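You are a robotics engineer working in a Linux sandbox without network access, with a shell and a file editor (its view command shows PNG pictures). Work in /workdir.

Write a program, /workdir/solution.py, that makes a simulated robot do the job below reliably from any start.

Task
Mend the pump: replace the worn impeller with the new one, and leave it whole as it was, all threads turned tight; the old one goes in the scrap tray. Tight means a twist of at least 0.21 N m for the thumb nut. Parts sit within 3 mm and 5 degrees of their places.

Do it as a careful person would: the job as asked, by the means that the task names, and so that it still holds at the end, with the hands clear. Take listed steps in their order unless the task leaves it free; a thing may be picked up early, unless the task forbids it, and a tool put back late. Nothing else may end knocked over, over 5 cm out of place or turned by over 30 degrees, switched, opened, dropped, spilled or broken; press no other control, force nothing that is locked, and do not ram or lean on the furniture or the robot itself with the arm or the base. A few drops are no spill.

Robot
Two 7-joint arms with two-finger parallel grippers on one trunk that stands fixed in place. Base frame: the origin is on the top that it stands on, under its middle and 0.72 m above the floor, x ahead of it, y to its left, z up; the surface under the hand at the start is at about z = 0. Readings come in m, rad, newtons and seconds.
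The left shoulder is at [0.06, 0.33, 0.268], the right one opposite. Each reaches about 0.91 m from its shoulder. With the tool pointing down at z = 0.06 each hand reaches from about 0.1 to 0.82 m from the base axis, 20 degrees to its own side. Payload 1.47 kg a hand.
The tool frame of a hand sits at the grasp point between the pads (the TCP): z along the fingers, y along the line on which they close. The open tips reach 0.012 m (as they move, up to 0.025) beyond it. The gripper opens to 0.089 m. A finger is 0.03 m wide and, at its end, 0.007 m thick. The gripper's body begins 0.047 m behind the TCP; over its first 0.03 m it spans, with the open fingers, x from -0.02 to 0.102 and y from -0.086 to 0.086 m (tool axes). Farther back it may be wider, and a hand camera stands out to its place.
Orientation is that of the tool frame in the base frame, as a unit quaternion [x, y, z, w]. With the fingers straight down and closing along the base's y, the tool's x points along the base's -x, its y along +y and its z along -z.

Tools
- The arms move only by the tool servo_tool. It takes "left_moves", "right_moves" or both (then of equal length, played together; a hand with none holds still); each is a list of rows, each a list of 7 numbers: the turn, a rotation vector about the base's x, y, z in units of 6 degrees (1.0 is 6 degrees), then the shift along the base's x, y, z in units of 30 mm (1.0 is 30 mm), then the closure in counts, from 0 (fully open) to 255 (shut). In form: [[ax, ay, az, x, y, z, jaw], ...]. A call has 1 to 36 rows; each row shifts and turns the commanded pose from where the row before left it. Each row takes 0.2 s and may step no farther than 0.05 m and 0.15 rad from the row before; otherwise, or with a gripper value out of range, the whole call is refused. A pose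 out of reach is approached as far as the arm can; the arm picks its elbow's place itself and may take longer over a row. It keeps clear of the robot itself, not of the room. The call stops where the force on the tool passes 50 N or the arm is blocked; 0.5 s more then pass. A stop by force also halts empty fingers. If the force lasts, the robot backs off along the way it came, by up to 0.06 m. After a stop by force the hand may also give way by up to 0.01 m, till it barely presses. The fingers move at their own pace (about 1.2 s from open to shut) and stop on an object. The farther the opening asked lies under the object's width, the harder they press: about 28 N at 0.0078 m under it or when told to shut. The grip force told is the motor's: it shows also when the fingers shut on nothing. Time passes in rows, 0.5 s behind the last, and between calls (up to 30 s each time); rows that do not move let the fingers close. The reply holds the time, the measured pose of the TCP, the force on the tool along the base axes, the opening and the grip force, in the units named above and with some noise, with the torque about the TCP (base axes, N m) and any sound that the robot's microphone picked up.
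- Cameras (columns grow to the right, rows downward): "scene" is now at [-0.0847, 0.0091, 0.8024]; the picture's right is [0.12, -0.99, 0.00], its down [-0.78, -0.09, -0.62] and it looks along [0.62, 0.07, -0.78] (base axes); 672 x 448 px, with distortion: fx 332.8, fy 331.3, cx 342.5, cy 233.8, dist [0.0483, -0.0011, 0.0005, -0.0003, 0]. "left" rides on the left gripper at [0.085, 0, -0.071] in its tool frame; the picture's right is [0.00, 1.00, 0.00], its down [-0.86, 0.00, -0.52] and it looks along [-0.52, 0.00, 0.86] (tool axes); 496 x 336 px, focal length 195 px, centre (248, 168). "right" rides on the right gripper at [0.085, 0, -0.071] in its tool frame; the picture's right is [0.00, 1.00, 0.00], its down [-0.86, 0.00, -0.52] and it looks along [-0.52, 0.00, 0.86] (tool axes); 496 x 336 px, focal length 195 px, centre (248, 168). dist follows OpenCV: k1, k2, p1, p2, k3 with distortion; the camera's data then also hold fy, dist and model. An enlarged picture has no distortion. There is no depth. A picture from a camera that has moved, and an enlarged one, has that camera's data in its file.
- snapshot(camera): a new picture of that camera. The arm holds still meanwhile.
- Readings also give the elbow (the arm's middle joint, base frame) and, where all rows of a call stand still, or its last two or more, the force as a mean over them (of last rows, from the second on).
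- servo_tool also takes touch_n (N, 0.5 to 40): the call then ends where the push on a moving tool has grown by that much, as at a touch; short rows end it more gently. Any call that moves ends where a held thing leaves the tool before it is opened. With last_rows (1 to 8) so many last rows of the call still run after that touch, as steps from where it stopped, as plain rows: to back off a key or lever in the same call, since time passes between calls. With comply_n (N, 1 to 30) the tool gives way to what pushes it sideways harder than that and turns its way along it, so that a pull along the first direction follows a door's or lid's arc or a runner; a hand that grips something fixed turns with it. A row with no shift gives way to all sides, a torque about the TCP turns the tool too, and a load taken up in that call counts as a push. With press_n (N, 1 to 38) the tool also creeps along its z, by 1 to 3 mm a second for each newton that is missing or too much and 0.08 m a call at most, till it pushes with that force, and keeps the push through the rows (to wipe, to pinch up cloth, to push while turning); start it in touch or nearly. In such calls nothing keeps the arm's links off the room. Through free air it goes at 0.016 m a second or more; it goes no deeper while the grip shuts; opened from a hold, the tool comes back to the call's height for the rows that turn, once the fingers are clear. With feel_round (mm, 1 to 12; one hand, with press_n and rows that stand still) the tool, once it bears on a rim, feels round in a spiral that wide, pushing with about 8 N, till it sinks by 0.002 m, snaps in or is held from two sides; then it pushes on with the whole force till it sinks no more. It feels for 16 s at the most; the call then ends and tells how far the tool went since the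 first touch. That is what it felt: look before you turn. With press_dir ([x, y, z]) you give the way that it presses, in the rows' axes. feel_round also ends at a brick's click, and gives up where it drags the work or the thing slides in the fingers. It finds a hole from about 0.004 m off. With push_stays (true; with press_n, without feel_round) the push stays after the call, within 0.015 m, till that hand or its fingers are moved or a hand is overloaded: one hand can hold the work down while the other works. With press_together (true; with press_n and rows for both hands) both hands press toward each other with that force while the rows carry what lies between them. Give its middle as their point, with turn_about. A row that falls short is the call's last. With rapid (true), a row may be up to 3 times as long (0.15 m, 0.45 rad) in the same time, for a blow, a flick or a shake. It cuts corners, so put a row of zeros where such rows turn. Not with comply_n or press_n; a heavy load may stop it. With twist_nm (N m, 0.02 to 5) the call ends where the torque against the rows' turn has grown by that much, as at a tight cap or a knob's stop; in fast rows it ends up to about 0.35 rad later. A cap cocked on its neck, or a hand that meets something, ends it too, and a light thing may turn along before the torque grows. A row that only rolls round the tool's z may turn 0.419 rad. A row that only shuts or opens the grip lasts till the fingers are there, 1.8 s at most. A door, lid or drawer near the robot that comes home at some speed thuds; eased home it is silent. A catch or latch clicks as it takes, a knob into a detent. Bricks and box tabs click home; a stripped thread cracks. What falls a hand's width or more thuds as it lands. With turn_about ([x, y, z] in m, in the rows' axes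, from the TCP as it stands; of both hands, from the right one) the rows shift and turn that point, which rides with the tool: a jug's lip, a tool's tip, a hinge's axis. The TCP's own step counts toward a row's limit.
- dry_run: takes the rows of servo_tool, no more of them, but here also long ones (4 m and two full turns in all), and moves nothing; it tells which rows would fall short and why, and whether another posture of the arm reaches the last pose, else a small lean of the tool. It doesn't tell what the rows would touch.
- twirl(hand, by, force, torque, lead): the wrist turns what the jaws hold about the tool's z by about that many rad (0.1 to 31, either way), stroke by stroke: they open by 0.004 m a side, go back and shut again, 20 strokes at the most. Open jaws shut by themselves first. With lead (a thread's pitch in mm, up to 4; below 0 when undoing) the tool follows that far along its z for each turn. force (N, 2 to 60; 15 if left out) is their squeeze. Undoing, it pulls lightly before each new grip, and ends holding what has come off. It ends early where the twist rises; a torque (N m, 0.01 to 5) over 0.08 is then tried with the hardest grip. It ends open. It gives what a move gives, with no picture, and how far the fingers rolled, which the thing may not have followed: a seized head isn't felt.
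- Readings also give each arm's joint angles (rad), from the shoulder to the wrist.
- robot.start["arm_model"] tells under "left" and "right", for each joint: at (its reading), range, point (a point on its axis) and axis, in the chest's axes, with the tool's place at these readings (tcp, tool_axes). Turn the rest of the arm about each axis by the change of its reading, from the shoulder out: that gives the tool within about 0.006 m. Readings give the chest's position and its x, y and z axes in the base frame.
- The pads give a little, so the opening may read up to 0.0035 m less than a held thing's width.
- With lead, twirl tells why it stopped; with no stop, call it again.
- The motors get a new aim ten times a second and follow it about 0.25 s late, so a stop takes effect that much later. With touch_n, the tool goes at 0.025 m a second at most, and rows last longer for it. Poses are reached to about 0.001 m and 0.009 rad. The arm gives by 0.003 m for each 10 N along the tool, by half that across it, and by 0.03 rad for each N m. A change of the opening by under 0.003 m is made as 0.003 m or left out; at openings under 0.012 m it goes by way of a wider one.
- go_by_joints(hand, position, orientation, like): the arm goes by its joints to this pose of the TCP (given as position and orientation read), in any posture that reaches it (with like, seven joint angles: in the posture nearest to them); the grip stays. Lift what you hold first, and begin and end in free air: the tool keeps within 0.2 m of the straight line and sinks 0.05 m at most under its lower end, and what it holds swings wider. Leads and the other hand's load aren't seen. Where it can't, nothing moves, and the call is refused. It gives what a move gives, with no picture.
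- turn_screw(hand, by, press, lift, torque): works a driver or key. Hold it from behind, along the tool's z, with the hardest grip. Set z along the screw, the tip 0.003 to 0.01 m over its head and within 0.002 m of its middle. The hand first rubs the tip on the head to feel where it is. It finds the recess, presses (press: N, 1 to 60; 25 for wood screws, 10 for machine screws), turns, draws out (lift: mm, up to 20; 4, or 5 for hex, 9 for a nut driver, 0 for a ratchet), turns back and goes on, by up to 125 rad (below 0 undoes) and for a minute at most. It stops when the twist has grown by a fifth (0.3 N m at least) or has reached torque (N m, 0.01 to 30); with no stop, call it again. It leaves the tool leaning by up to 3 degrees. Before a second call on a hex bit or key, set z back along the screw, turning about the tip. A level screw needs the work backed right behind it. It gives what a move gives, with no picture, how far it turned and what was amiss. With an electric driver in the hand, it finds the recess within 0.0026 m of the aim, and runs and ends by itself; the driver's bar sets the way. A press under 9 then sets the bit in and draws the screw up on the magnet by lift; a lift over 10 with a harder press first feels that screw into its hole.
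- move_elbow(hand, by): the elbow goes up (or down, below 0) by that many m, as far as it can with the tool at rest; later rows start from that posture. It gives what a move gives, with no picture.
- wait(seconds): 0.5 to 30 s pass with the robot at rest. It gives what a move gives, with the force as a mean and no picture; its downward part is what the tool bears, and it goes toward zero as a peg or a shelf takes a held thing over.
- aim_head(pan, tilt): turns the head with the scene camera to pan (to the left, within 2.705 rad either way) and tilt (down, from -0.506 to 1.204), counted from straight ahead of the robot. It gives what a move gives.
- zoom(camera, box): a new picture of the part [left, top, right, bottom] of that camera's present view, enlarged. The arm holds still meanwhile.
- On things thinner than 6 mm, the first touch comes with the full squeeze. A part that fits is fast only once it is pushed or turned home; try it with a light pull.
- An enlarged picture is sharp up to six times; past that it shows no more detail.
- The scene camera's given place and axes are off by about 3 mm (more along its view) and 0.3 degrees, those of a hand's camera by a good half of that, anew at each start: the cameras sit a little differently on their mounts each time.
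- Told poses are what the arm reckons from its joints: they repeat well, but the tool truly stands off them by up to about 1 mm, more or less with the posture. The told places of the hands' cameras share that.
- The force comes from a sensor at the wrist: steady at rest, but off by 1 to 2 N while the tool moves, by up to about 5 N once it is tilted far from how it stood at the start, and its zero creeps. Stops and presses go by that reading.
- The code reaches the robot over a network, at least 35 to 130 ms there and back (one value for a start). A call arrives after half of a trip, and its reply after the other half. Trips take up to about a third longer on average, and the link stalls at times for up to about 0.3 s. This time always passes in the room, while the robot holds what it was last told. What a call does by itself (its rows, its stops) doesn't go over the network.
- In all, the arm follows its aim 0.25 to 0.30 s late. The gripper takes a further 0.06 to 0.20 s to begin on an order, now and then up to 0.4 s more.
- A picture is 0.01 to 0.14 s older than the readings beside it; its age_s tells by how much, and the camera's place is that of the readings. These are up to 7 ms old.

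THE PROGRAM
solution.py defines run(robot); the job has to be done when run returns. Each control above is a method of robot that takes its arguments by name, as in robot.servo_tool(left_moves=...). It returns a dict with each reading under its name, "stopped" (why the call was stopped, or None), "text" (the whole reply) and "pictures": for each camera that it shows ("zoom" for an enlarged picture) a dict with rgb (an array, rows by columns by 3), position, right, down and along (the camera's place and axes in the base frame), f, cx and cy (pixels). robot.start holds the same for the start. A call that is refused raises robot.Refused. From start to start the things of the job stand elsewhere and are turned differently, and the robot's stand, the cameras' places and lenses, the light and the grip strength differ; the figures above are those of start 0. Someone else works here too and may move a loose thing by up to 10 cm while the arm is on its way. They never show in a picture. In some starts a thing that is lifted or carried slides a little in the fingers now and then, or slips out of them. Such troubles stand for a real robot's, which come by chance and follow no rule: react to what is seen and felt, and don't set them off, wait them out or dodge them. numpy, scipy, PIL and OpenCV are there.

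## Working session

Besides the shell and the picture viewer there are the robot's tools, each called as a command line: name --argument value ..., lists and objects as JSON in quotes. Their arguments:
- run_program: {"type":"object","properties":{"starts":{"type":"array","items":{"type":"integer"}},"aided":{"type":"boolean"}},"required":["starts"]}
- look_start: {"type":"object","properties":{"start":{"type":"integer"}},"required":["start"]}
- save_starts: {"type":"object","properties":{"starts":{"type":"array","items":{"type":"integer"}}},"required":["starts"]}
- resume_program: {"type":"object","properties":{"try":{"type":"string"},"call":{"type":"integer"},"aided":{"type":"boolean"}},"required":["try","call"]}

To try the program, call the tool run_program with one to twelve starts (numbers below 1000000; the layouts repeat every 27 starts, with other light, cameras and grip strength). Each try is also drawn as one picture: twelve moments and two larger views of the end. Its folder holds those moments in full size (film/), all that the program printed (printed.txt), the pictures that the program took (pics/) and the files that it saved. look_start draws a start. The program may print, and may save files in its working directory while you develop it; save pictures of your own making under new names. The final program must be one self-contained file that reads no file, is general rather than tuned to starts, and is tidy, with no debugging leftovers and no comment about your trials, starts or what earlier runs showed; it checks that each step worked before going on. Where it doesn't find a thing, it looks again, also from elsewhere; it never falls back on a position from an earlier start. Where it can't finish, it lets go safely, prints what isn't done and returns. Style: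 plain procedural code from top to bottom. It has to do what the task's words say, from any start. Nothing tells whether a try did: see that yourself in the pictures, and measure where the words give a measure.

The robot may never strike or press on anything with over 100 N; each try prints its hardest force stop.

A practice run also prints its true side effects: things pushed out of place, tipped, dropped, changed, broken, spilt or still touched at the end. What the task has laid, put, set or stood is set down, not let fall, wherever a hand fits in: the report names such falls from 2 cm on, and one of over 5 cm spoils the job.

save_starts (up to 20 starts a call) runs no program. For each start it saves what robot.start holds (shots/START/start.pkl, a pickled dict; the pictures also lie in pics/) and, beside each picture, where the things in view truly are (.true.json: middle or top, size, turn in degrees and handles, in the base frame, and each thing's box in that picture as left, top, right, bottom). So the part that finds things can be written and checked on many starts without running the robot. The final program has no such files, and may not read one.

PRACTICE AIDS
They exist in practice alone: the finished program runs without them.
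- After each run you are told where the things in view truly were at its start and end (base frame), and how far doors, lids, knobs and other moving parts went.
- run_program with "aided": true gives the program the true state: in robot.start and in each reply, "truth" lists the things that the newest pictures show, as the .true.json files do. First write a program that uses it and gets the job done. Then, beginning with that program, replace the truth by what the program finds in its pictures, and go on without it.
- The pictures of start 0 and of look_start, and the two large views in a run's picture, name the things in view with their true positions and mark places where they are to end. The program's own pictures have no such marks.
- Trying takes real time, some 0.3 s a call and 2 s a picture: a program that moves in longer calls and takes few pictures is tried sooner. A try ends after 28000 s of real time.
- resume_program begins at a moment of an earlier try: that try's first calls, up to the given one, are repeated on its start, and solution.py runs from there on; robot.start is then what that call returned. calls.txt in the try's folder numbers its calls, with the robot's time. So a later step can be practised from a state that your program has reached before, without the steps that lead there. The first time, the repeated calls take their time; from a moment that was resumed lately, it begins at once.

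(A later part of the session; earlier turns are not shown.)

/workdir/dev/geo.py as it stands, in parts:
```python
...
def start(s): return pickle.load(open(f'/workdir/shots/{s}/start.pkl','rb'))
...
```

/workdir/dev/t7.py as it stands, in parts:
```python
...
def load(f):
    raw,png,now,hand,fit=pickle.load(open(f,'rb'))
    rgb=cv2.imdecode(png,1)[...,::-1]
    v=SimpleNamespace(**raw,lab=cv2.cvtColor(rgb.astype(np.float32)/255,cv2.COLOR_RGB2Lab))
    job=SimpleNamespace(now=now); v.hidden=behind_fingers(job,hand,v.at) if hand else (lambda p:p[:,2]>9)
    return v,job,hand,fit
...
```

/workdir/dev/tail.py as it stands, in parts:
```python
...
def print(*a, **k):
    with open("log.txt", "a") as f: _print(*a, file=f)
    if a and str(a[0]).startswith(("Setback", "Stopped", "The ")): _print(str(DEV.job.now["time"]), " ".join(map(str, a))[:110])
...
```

```bash
cd /workdir; grep -v "true " runs/017_start7/log.txt | grep -v "stop {'touch_n': 8}" | cut -c1-200 | head -40; cat runs/017_*/log.txt | grep " look " | awk '{for(i=1;i<=NF;i++) if($i=="share") s=$(i+1); n=$0; sub(/.* look /,"",n); sub(/ v[0-9]+ .*/,"",n); a[n]=a[n]" "s} END{for(k in a) print k":"a[k]}' | python3 -c "
import sys
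for l in sys.stdin:
    k,v=l.split(':'); v=sorted(map(float,v.split())); print(k,len(v),v[:12],v[len(v)//2])"; grep -h " held " runs/017_*/log.txt | sed 's/.*held //' | cut -c1-125
```

```text
[   0.0 #0] == survey dry runs 0
[  13.6 #4]   snapshot scene v001
[  13.6 #4]   spot_tray (np.float64(1.14), [480.0, 375.0, 0.0])
[  13.6 #4]   spot_part ('new impeller', 0.97, [181.1, 314.5, 0.0])
[  13.6 #4]   spot_part ('new impeller', 1.07, [178.1, 314.5, 0.0])
[  13.6 #4]   spot_part ('new impeller', 0.58, [382.1, 239.5, 0.0])
[  13.6 #4]   spot_part ('new impeller', 1.0, [181.1, 314.5, 0.0])
[  13.6 #4] == set_aside thumb nut dry runs 0
[  13.6 #5]   choose_grasp ('thumb nut', ('right', [1.57, 0.0]))
[  26.6 #9]   roll_range ([-2.85, 2.85], 'J7', 0.182, 'spin', np.float64(0.36))
[  34.8 #18]   calibrated [0.1, 1.1, 0.6, 0.7, 0.8, 0.4] at [310.2, 254.1, 72.0] yaw -134.72 share 0.92
[  34.8 #19]   choose_grasp ('thumb nut', ('right', [1.57, 0.0]))
[  48.2 #30]   roll_range ([-2.85, 2.85], 'J7', 0.159, 'spin', np.float64(0.36))
[ 123.4 #49]    stop {'touch_n': 4}  [180.6, 128.1, 27.3] [0.1, -0.1, 0.5] 0.0 0.0276 
[ 126.5 #51]   let_go ('thumb nut', [180.0, 129.9, -0.3])
[ 126.5 #51] == set_aside thumb nut dry runs 7
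[ 128.1 #52]    note {} None [180.1, 127.4, 219.9] [0.2, -0.1, -0.2] 0.0 0.0395 right hand out of reach, approached as far as the arm can: row 5 (row 5: the arm would meet the other arm; short by 0.01
Setback: the right hand fell short
[ 136.1 #56]    note {} None [-104.1, 146.1, 386.6] [0.3, 0.0, -0.2] 0.0 0.0497 right hand out of reach, approached as far as the arm can: row 5 (row 5: the arm would meet the other arm; short by 0.01
[ 138.5 #57]    note {} None [-255.3, 127.6, 390.7] [0.4, 0.1, -0.2] 0.0 0.0497 right hand out of reach, approached as far as the arm can: row 4 (row 4: the arm would meet the robot's body; short by 0
Setback: the right hand fell short
[ 142.2 #60]    note {} None [-239.6, 104.4, 416.1] [0.0, 0.0, -0.2] -0.01 0.0595 right hand out of reach, approached as far as the arm can: row 3 (row 3: the arm would meet the robot's body; short by
[ 143.2 #61]    note {} None [-264.0, 94.2, 416.4] [0.2, -0.1, -0.2] -0.01 0.0595 right hand out of reach, approached as far as the arm can: row 1 (row 1: the arm would meet the robot's body; short by
Setback: the right hand fell short
[ 146.4 #64]    note {} None [-257.9, 86.1, 423.9] [0.1, 0.3, -0.2] 0.0 0.0697 right hand out of reach, approached as far as the arm can: row 2 (row 2: the arm would meet the robot's body; short by 0.
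[ 147.3 #65]    note {} None [-268.2, 85.5, 424.4] [0.2, 0.0, -0.1] 0.0 0.0697 right hand out of reach, approached as far as the arm can: row 1 (row 1: the arm would meet the robot's body; short by 0.
Setback: the right hand fell short
[ 150.9 #68]    note {} None [-261.9, 78.3, 430.4] [0.2, 0.2, -0.2] 0.0 0.0796 right hand out of reach, approached as far as the arm can: row 2 (row 2: the arm would meet the robot's body; short by 0.
[ 151.7 #69]    note {} None [-269.8, 77.9, 430.1] [0.3, -0.2, -0.2] 0.0 0.0796 right hand out of reach, approached as far as the arm can: row 1 (row 1: the arm would meet the robot's body; short by 0
Setback: the right hand fell short
[ 154.7 #72]    note {} None [-265.9, 72.6, 433.3] [0.1, 0.0, 0.0] 0.0 0.0889 right hand out of reach, approached as far as the arm can: row 2 (row 2: the arm would meet the robot's body; short by 0.0
[ 155.6 #73]    note {} None [-270.8, 72.5, 433.1] [0.3, 0.1, -0.3] 0.0 0.0889 right hand out of reach, approached as far as the arm can: row 1 (row 1: the arm would meet the robot's body; short by 0.
Setback: the right hand fell short
Stopped, as too many setbacks. Not done: take off the second nut; take off the cover; lay the worn impeller in the scrap tray; fit the new impeller; fit the cover; fit and tighten the first nut; fit a
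[ 158.3 #76]    note {} None [-268.1, 68.0, 435.8] [0.5, 0.0, -0.4] 0.01 0.0884 right hand out of reach, approached as far as the arm can: row 2 (row 2: the arm would meet the robot's body; short by 0
[ 159.1 #77]    note {} None [-272.7, 68.5, 436.2] [0.4, 0.0, -0.1] 0.0 0.0889 right hand out of reach, approached as far as the arm can: row 1 (row 1: the arm would meet the robot's body; short by 0.
The hand could not be taken clear: the right hand fell short
worn impeller 20 [0.77, 0.78, 0.81, 0.83, 0.85, 0.88, 0.9, 0.9, 0.9, 0.91, 0.91, 0.93] 0.91
new impeller 25 [0.06, 0.73, 0.73, 0.76, 0.76, 0.8, 0.81, 0.84, 0.86, 0.88, 0.88, 0.9] 0.92
pump 52 [0.46, 0.48, 0.49, 0.49, 0.53, 0.55, 0.57, 0.58, 0.58, 0.59, 0.6, 0.6] 0.72
thumb nut 46 [0.58, 0.58, 0.78, 0.79, 0.83, 1.0, 1.0, 1.0, 1.0, 1.0, 1.0, 1.0] 1.0
pump cover 23 [0.87, 0.87, 0.88, 0.88, 0.89, 0.89, 0.89, 0.9, 0.9, 0.91, 0.92, 0.98] 0.98
thing left the tool; the commanded pose is now the measured one [492.6, 213.2, 154.8] [-0.6, -0.1, -0.1] 0.0 0.0 heard: thud
new impeller v016 slid [0.5, -1.1, -0.0] [0. 0.] share 0.82 
pump cover v019 slid [0.4, 0.7, 0.0] [ 0.  -0.2] share 0.82 
thumb nut v022 slid [-3.0, -1.0, -5.7] [0. 0.] share 0.84 err [-1.2, 0.4, -5.5] true tilt 180 yaw 151.0
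thing left the tool; the commanded pose is now the measured one [376.7, 31.6, 100.0] [-0.5, -11.9, -2.9] 0.0 0.0 
thing left the tool; the commanded pose is now the measured one
thing left the tool; the commanded pose is now the measured one [379.9, 31.4, 102.7] [-0.8, -8.5, -1.2] 0.02 0.0 
thing left the tool; the commanded pose is now the measured one
thing left the tool; the commanded pose is now the measured one [449.6, 59.5, 140.2] [0.5, 0.4, 0.0] 0.01 0.0047 
new impeller v015 slid [1.8, 0.3, 0.3] [0. 0.] share 0.81 err [0.4, 1.5, 0.1] true tilt 0 yaw -165.0
pump cover v018 slid [0.0, 0.4, -0.0] [ 0.  -0.1] share 0.83 err [-0.9, 0.6, 0.4] true tilt 0 yaw -90.0
thumb nut v021 slid [-0.3, 0.4, -0.0] [0. 0.] share 1.00 err [-0.2, -0.0, -0.5] true tilt 0 yaw -125.0
thumb nut v024 slid [0.8, 0.2, -0.0] [0. 0.] share 0.98 err [-0.1, -0.1, 0.1] true tilt 0 yaw -99.0
new impeller v014 slid [0.7, 0.6, -0.0] [0. 0.] share 0.92 err [0.6, 0.0, -0.5] true tilt 0 yaw -169.0
pump cover v017 slid [0.7, -0.5, 0.0] [ 0. -0.] share 0.88 err [0.2, 0.0, 0.0] true tilt 0 yaw -180.0
thumb nut v020 slid [0.5, -0.3, 0.0] [0. 0.] share 1.00 err [0.1, -0.3, 0.5] true tilt 0 yaw 139.0
thumb nut v023 slid [-0.2, 0.4, 0.0] [0. 0.] share 0.92 err [1.1, 0.9, 1.1] true tilt 0 yaw 141.0
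new impeller v015 slid [-0.9, -0.9, -0.0] [0. 0.] share 0.78 err [0.2, -0.2, 0.3] true tilt 1 yaw -54.0
pump cover v018 slid [0.7, -0.6, 0.0] [ 0. -0.] share 0.85 err [0.1, 0.1, 0.6] true tilt 0 yaw -90.0
thumb nut v021 slid [-1.0, -0.6, -0.0] [0. 0.] share 1.00 err [0.3, -1.0, 0.2] true tilt 0 yaw -122.0
thumb nut v024 slid [-0.3, -0.4, 0.0] [0. 0.] share 0.97 err [0.3, 0.2, 0.7] true tilt 0 yaw -109.0
thing left the tool; the commanded pose is now the measured one [279.0, 209.8, 88.9] [0.3, 0.1, 0.2] -0.01 0.0048 
new impeller v016 slid [0.0, -0.9, -0.0] [0. 0.] share 0.87 err [-0.2, -0.6, 0.3] true tilt 0 yaw 3.0
pump cover v019 slid [-0.2, 0.6, 0.0] [-0.  -0.1] share 0.86 err [-1.1, -0.0, 0.4] true tilt 0 yaw -180.0
thumb nut v022 slid [-0.4, -0.4, -0.0] [0. 0.] share 1.00 err [-1.5, -1.1, -0.3] true tilt 1 yaw 139.0
thumb nut v025 slid [-0.4, -0.3, -0.0] [-0. -0.] share 0.98 err [-0.6, -0.8, -0.4] true tilt 0 yaw 140.0
new impeller v019 slid [0.1, 0.5, 0.0] [0. 0.] share 0.93 err [1.1, -0.1, 0.4] true tilt 0 yaw -109.0
pump cover v022 slid [-0.4, 0.0, -0.0] [ 0.  -0.2] share 0.83 err [0.3, 0.1, -0.6] true tilt 0 yaw 180.0
thumb nut v025 slid [0.4, 0.1, 0.0] [0. 0.] share 0.99 err [0.8, 0.7, 0.5] true tilt 0 yaw 137.0
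thumb nut v028 slid [-0.3, 0.4, 0.0] [0. 0.] share 0.98 err [0.4, 0.2, 0.2] true tilt 0 yaw 142.0
new impeller v021 slid [1.2, -0.6, 0.0] [0. 0.] share 0.78 err [0.7, -1.4, -0.3] true tilt 0 yaw -111.0
pump cover v024 slid [-0.2, 1.5, 0.0] [0. 0.] share 0.90 err [0.5, -1.7, -0.3] true tilt 1 yaw -135.0
thumb nut v027 slid [-0.2, -0.4, 0.0] [0. 0.] share 1.00 err [1.2, -1.3, -0.2] true tilt 0 yaw -175.0
thumb nut v030 slid [-0.6, -1.0, -0.0] [0. 0.] share 0.93 err [0.1, -0.3, -0.0] true tilt 0 yaw 149.0
thing left the tool; the commanded pose is now the measured one [640.7, -231.1, 166.1] [0.0, -0.3, 0.0] -0.01 0.0 
new impeller v021 slid [1.4, 0.7, -0.3] [0. 0.] share 0.80 err [-1.7, 0.0, -0.4] true tilt 0 yaw -154.0
pump cover v024 slid [0.3, 1.2, -0.0] [-0.   0.1] share 0.95 err [-2.0, -0.6, -0.7] true tilt 0 yaw 135.0
thumb nut v027 slid [-1.1, 0.7, 0.0] [0. 0.] share 0.99 err [-2.3, -0.7, -0.4] true tilt 0 yaw 134.0
thumb nut v030 slid [-0.5, 0.4, -0.0] [0. 0.] share 0.97 err [-1.2, -0.4, 0.0] true tilt 0 yaw 26.0
new impeller v014 slid [0.5, -1.1, 0.0] [0. 0.] share 0.86 err [-1.0, 0.2, -0.1] true tilt 0 yaw 10.0
pump cover v017 slid [0.5, 0.3, -0.0] [-0. -0.] share 0.90 err [-1.4, -0.2, 0.5] true tilt 0 yaw -180.0
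thumb nut v020 slid [-0.5, -1.2, -0.0] [-0. -0.] share 0.94 err [-1.0, 0.2, 0.2] true tilt 0 yaw 124.0
thumb nut v023 slid [-2.0, -0.8, -0.8] [0. 0.] share 0.98 err [-0.9, 1.0, -0.7] true tilt 0 yaw 123.0
new impeller v014 slid [-1.1, 0.4, -0.0] [0. 0.] share 0.87 err [-0.7, 0.7, 0.4] true tilt 1 yaw 146.0
thing left the tool; the commanded pose is now the measured one [279.3, -118.4, 157.2] [-1.0, 0.5, 0.3] 0.01 0.0 heard: thud
pump cover v019 slid [-0.2, -0.6, -1.6] [-0.  -2.6] share 0.81 err [0.1, 0.6, 0.6] true tilt 0 yaw 177.0
thumb nut v022 slid [-0.5, -0.1, 0.0] [0. 0.] share 0.97 err [-0.1, 1.2, 0.2] true tilt 0 yaw 125.0
thumb nut v025 slid [0.3, -0.2, -0.0] [0. 0.] share 0.99 err [-0.9, 0.3, -0.1] true tilt 0 yaw 116.0
```

View /workdir/runs/017_start7/film.png

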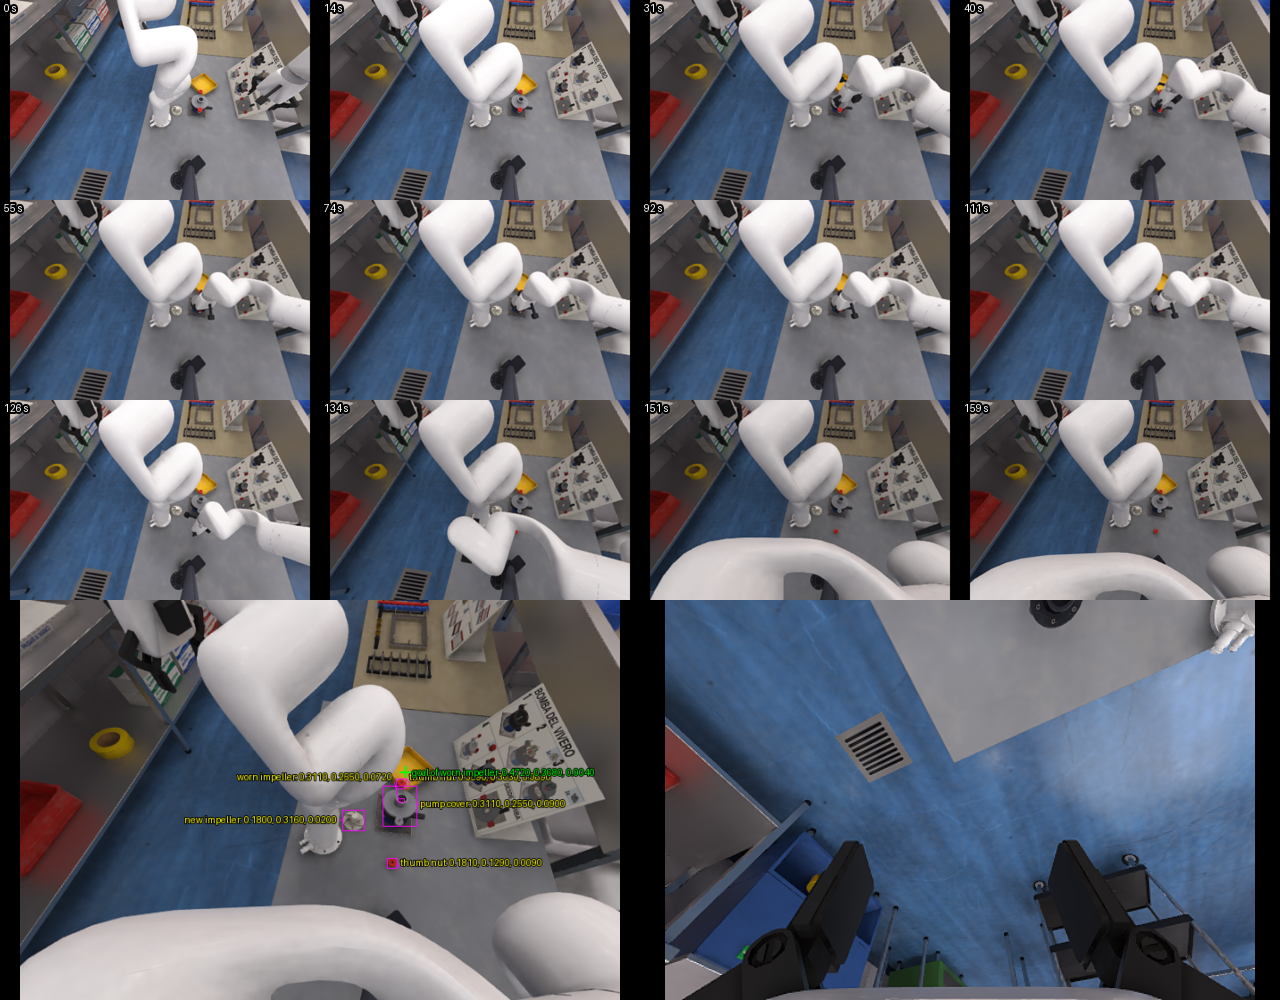

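```bash
cd /workdir; python3 - <<'E'
import pickle,glob,numpy as np
np.set_printoptions(precision=2,suppress=True,linewidth=170)
for f in sorted(glob.glob('runs/017_*/v001_scene.pkl')):
    raw,png,now,hand,fit=pickle.load(open(f,'rb'))
    print(f[9:-15].ljust(8),*[(np.array(now[h+'_elbow']),np.array(now[h+'_joint angles'])) .__repr__().replace('array','').replace(' ','') for h in ('left','right')])
st=pickle.load(open('shots/7/start.pkl','rb'))
for h in ('left',):
  print(st[h+'_joint angles'],st[h+'_elbow'],st[h+'_position'])
  m=st['arm_model'][h]
  for k,v in m.items():
    print(k, v if k!='joints' else '')
    if k=='joints':
        for j in v: print('  ',j)
E
sed -n 50,60p runs/017_start7/calls.txt | cut -c1-200; grep "#52\]\|#56\]" runs/017_start7/log.txt | cut -c1-400
```

```text
start0   (([-0.1,0.26,0.51]),([-0.61,-0.77,-0.65,1.68,-0.5,2.06,0.64])) (([-0.05,-0.24,0.53]),([-0.88,-0.65,-0.59,1.7,-0.37,1.97,0.47]))
start12  (([-0.06,0.24,0.52]),([-0.83,-0.67,-0.61,1.7,-0.39,1.99,0.51])) (([-0.07,-0.24,0.52]),([-0.78,-0.69,-0.62,1.69,-0.41,2.,0.53]))
start13  (([-0.08,0.25,0.52]),([-0.71,-0.72,-0.64,1.69,-0.45,2.02,0.57])) (([-0.04,-0.24,0.53]),([-0.98,-0.61,-0.56,1.71,-0.33,1.96,0.42]))
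start19  (([-0.07,0.25,0.52]),([-0.76,-0.7,-0.62,1.7,-0.42,2.,0.54])) (([-0.06,-0.24,0.53]),([-0.83,-0.67,-0.61,1.7,-0.4,1.99,0.5]))
start2   (([-0.03,0.24,0.54]),([-1.02,-0.6,-0.55,1.71,-0.31,1.94,0.4])) (([-0.05,-0.24,0.53]),([-0.88,-0.66,-0.59,1.72,-0.38,1.97,0.48]))
start21  (([-0.04,0.24,0.53]),([-0.99,-0.61,-0.55,1.71,-0.33,1.95,0.42])) (([-0.07,-0.24,0.52]),([-0.77,-0.69,-0.62,1.69,-0.42,2.01,0.55]))
start25  (([-0.07,0.24,0.52]),([-0.76,-0.69,-0.63,1.69,-0.42,2.01,0.54])) (([-0.07,-0.24,0.52]),([-0.79,-0.68,-0.62,1.69,-0.41,2.,0.52]))
start4   (([-0.06,0.24,0.52]),([-0.83,-0.67,-0.61,1.71,-0.39,1.98,0.51])) (([-0.05,-0.24,0.53]),([-0.89,-0.65,-0.59,1.71,-0.37,1.97,0.47]))
start5   (([-0.06,0.24,0.53]),([-0.85,-0.67,-0.6,1.71,-0.39,1.98,0.49])) (([-0.,-0.23,0.54]),([-1.19,-0.56,-0.47,1.73,-0.25,1.91,0.32]))
start53  (([-0.07,0.25,0.52]),([-0.76,-0.68,-0.63,1.69,-0.42,2.01,0.54])) (([-0.07,-0.24,0.52]),([-0.77,-0.7,-0.62,1.7,-0.43,2.,0.54]))
start7   (([0.04,0.24,0.55]),([-1.52,-0.49,-0.29,1.73,-0.14,1.88,0.18])) (([-0.05,-0.24,0.53]),([-0.88,-0.66,-0.59,1.72,-0.38,1.97,0.48]))
start9   (([-0.05,0.24,0.53]),([-0.9,-0.64,-0.58,1.7,-0.37,1.97,0.47])) (([-0.04,-0.24,0.53]),([-0.97,-0.62,-0.56,1.71,-0.34,1.96,0.43]))
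[-1.555, -0.276, 0.262, 2.002, 0.072, 1.407, 1.827] [0.073, 0.2991, 0.5641] [0.1863, 0.7101, 0.3371]
at [-1.55491, -0.27611, 0.26162, 2.00242, 0.07103, 1.40604, 1.82719]
range [[-3.05433, 3.05433], [-2.02458, 2.05949], [-3.05433, 3.05433], [-0.05236, 3.15905], [-3.05433, 3.05433], [-1.65806, 3.10669], [-3.05433, 3.05433]]
point [[0.06, 0.33, 0.0], [0.06, 0.33, 0.0], [0.0587, 0.2502, 0.2819], [0.0731, 0.2987, 0.2958], [0.1673, 0.6364, 0.3161], [0.1673, 0.6364, 0.3161], [0.1865, 0.71, 0.2191]]
axis [[0.0, 0.0, -1.0], [-0.9999, 0.0158, 0.0], [0.0043, 0.2725, -0.9621], [-0.9619, 0.2641, 0.0705], [-0.25, -0.9544, 0.1634], [-0.9673, 0.2535, 0.0004], [0.0003, -0.0007, 1.0]]
slides [False, False, False, False, False, False, False]
tcp [0.1865, 0.7101, 0.0693]
tool_axes [[-1.0, -0.0001, 0.0003], [-0.0001, 1.0, 0.0007], [-0.0003, 0.0007, -1.0]]
50 124.7 s servo_tool
51 126.5 s servo_tool
52 128.1 s servo_tool
53 131.8 s servo_tool
54 132.8 s servo_tool
55 133.6 s servo_tool
56 136.1 s servo_tool
57 138.5 s servo_tool
58 139.7 s servo_tool
59 140.6 s servo_tool
60 142.2 s servo_tool
[ 128.1 #52]    note {} None [180.1, 127.4, 219.9] [0.2, -0.1, -0.2] 0.0 0.0395 right hand out of reach, approached as far as the arm can: row 5 (row 5: the arm would meet the other arm; short by 0.012 m and 0.0 rad)
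[ 136.1 #56]    note {} None [-104.1, 146.1, 386.6] [0.3, 0.0, -0.2] 0.0 0.0497 right hand out of reach, approached as far as the arm can: row 5 (row 5: the arm would meet the other arm; short by 0.012 m and 0.0 rad)
```

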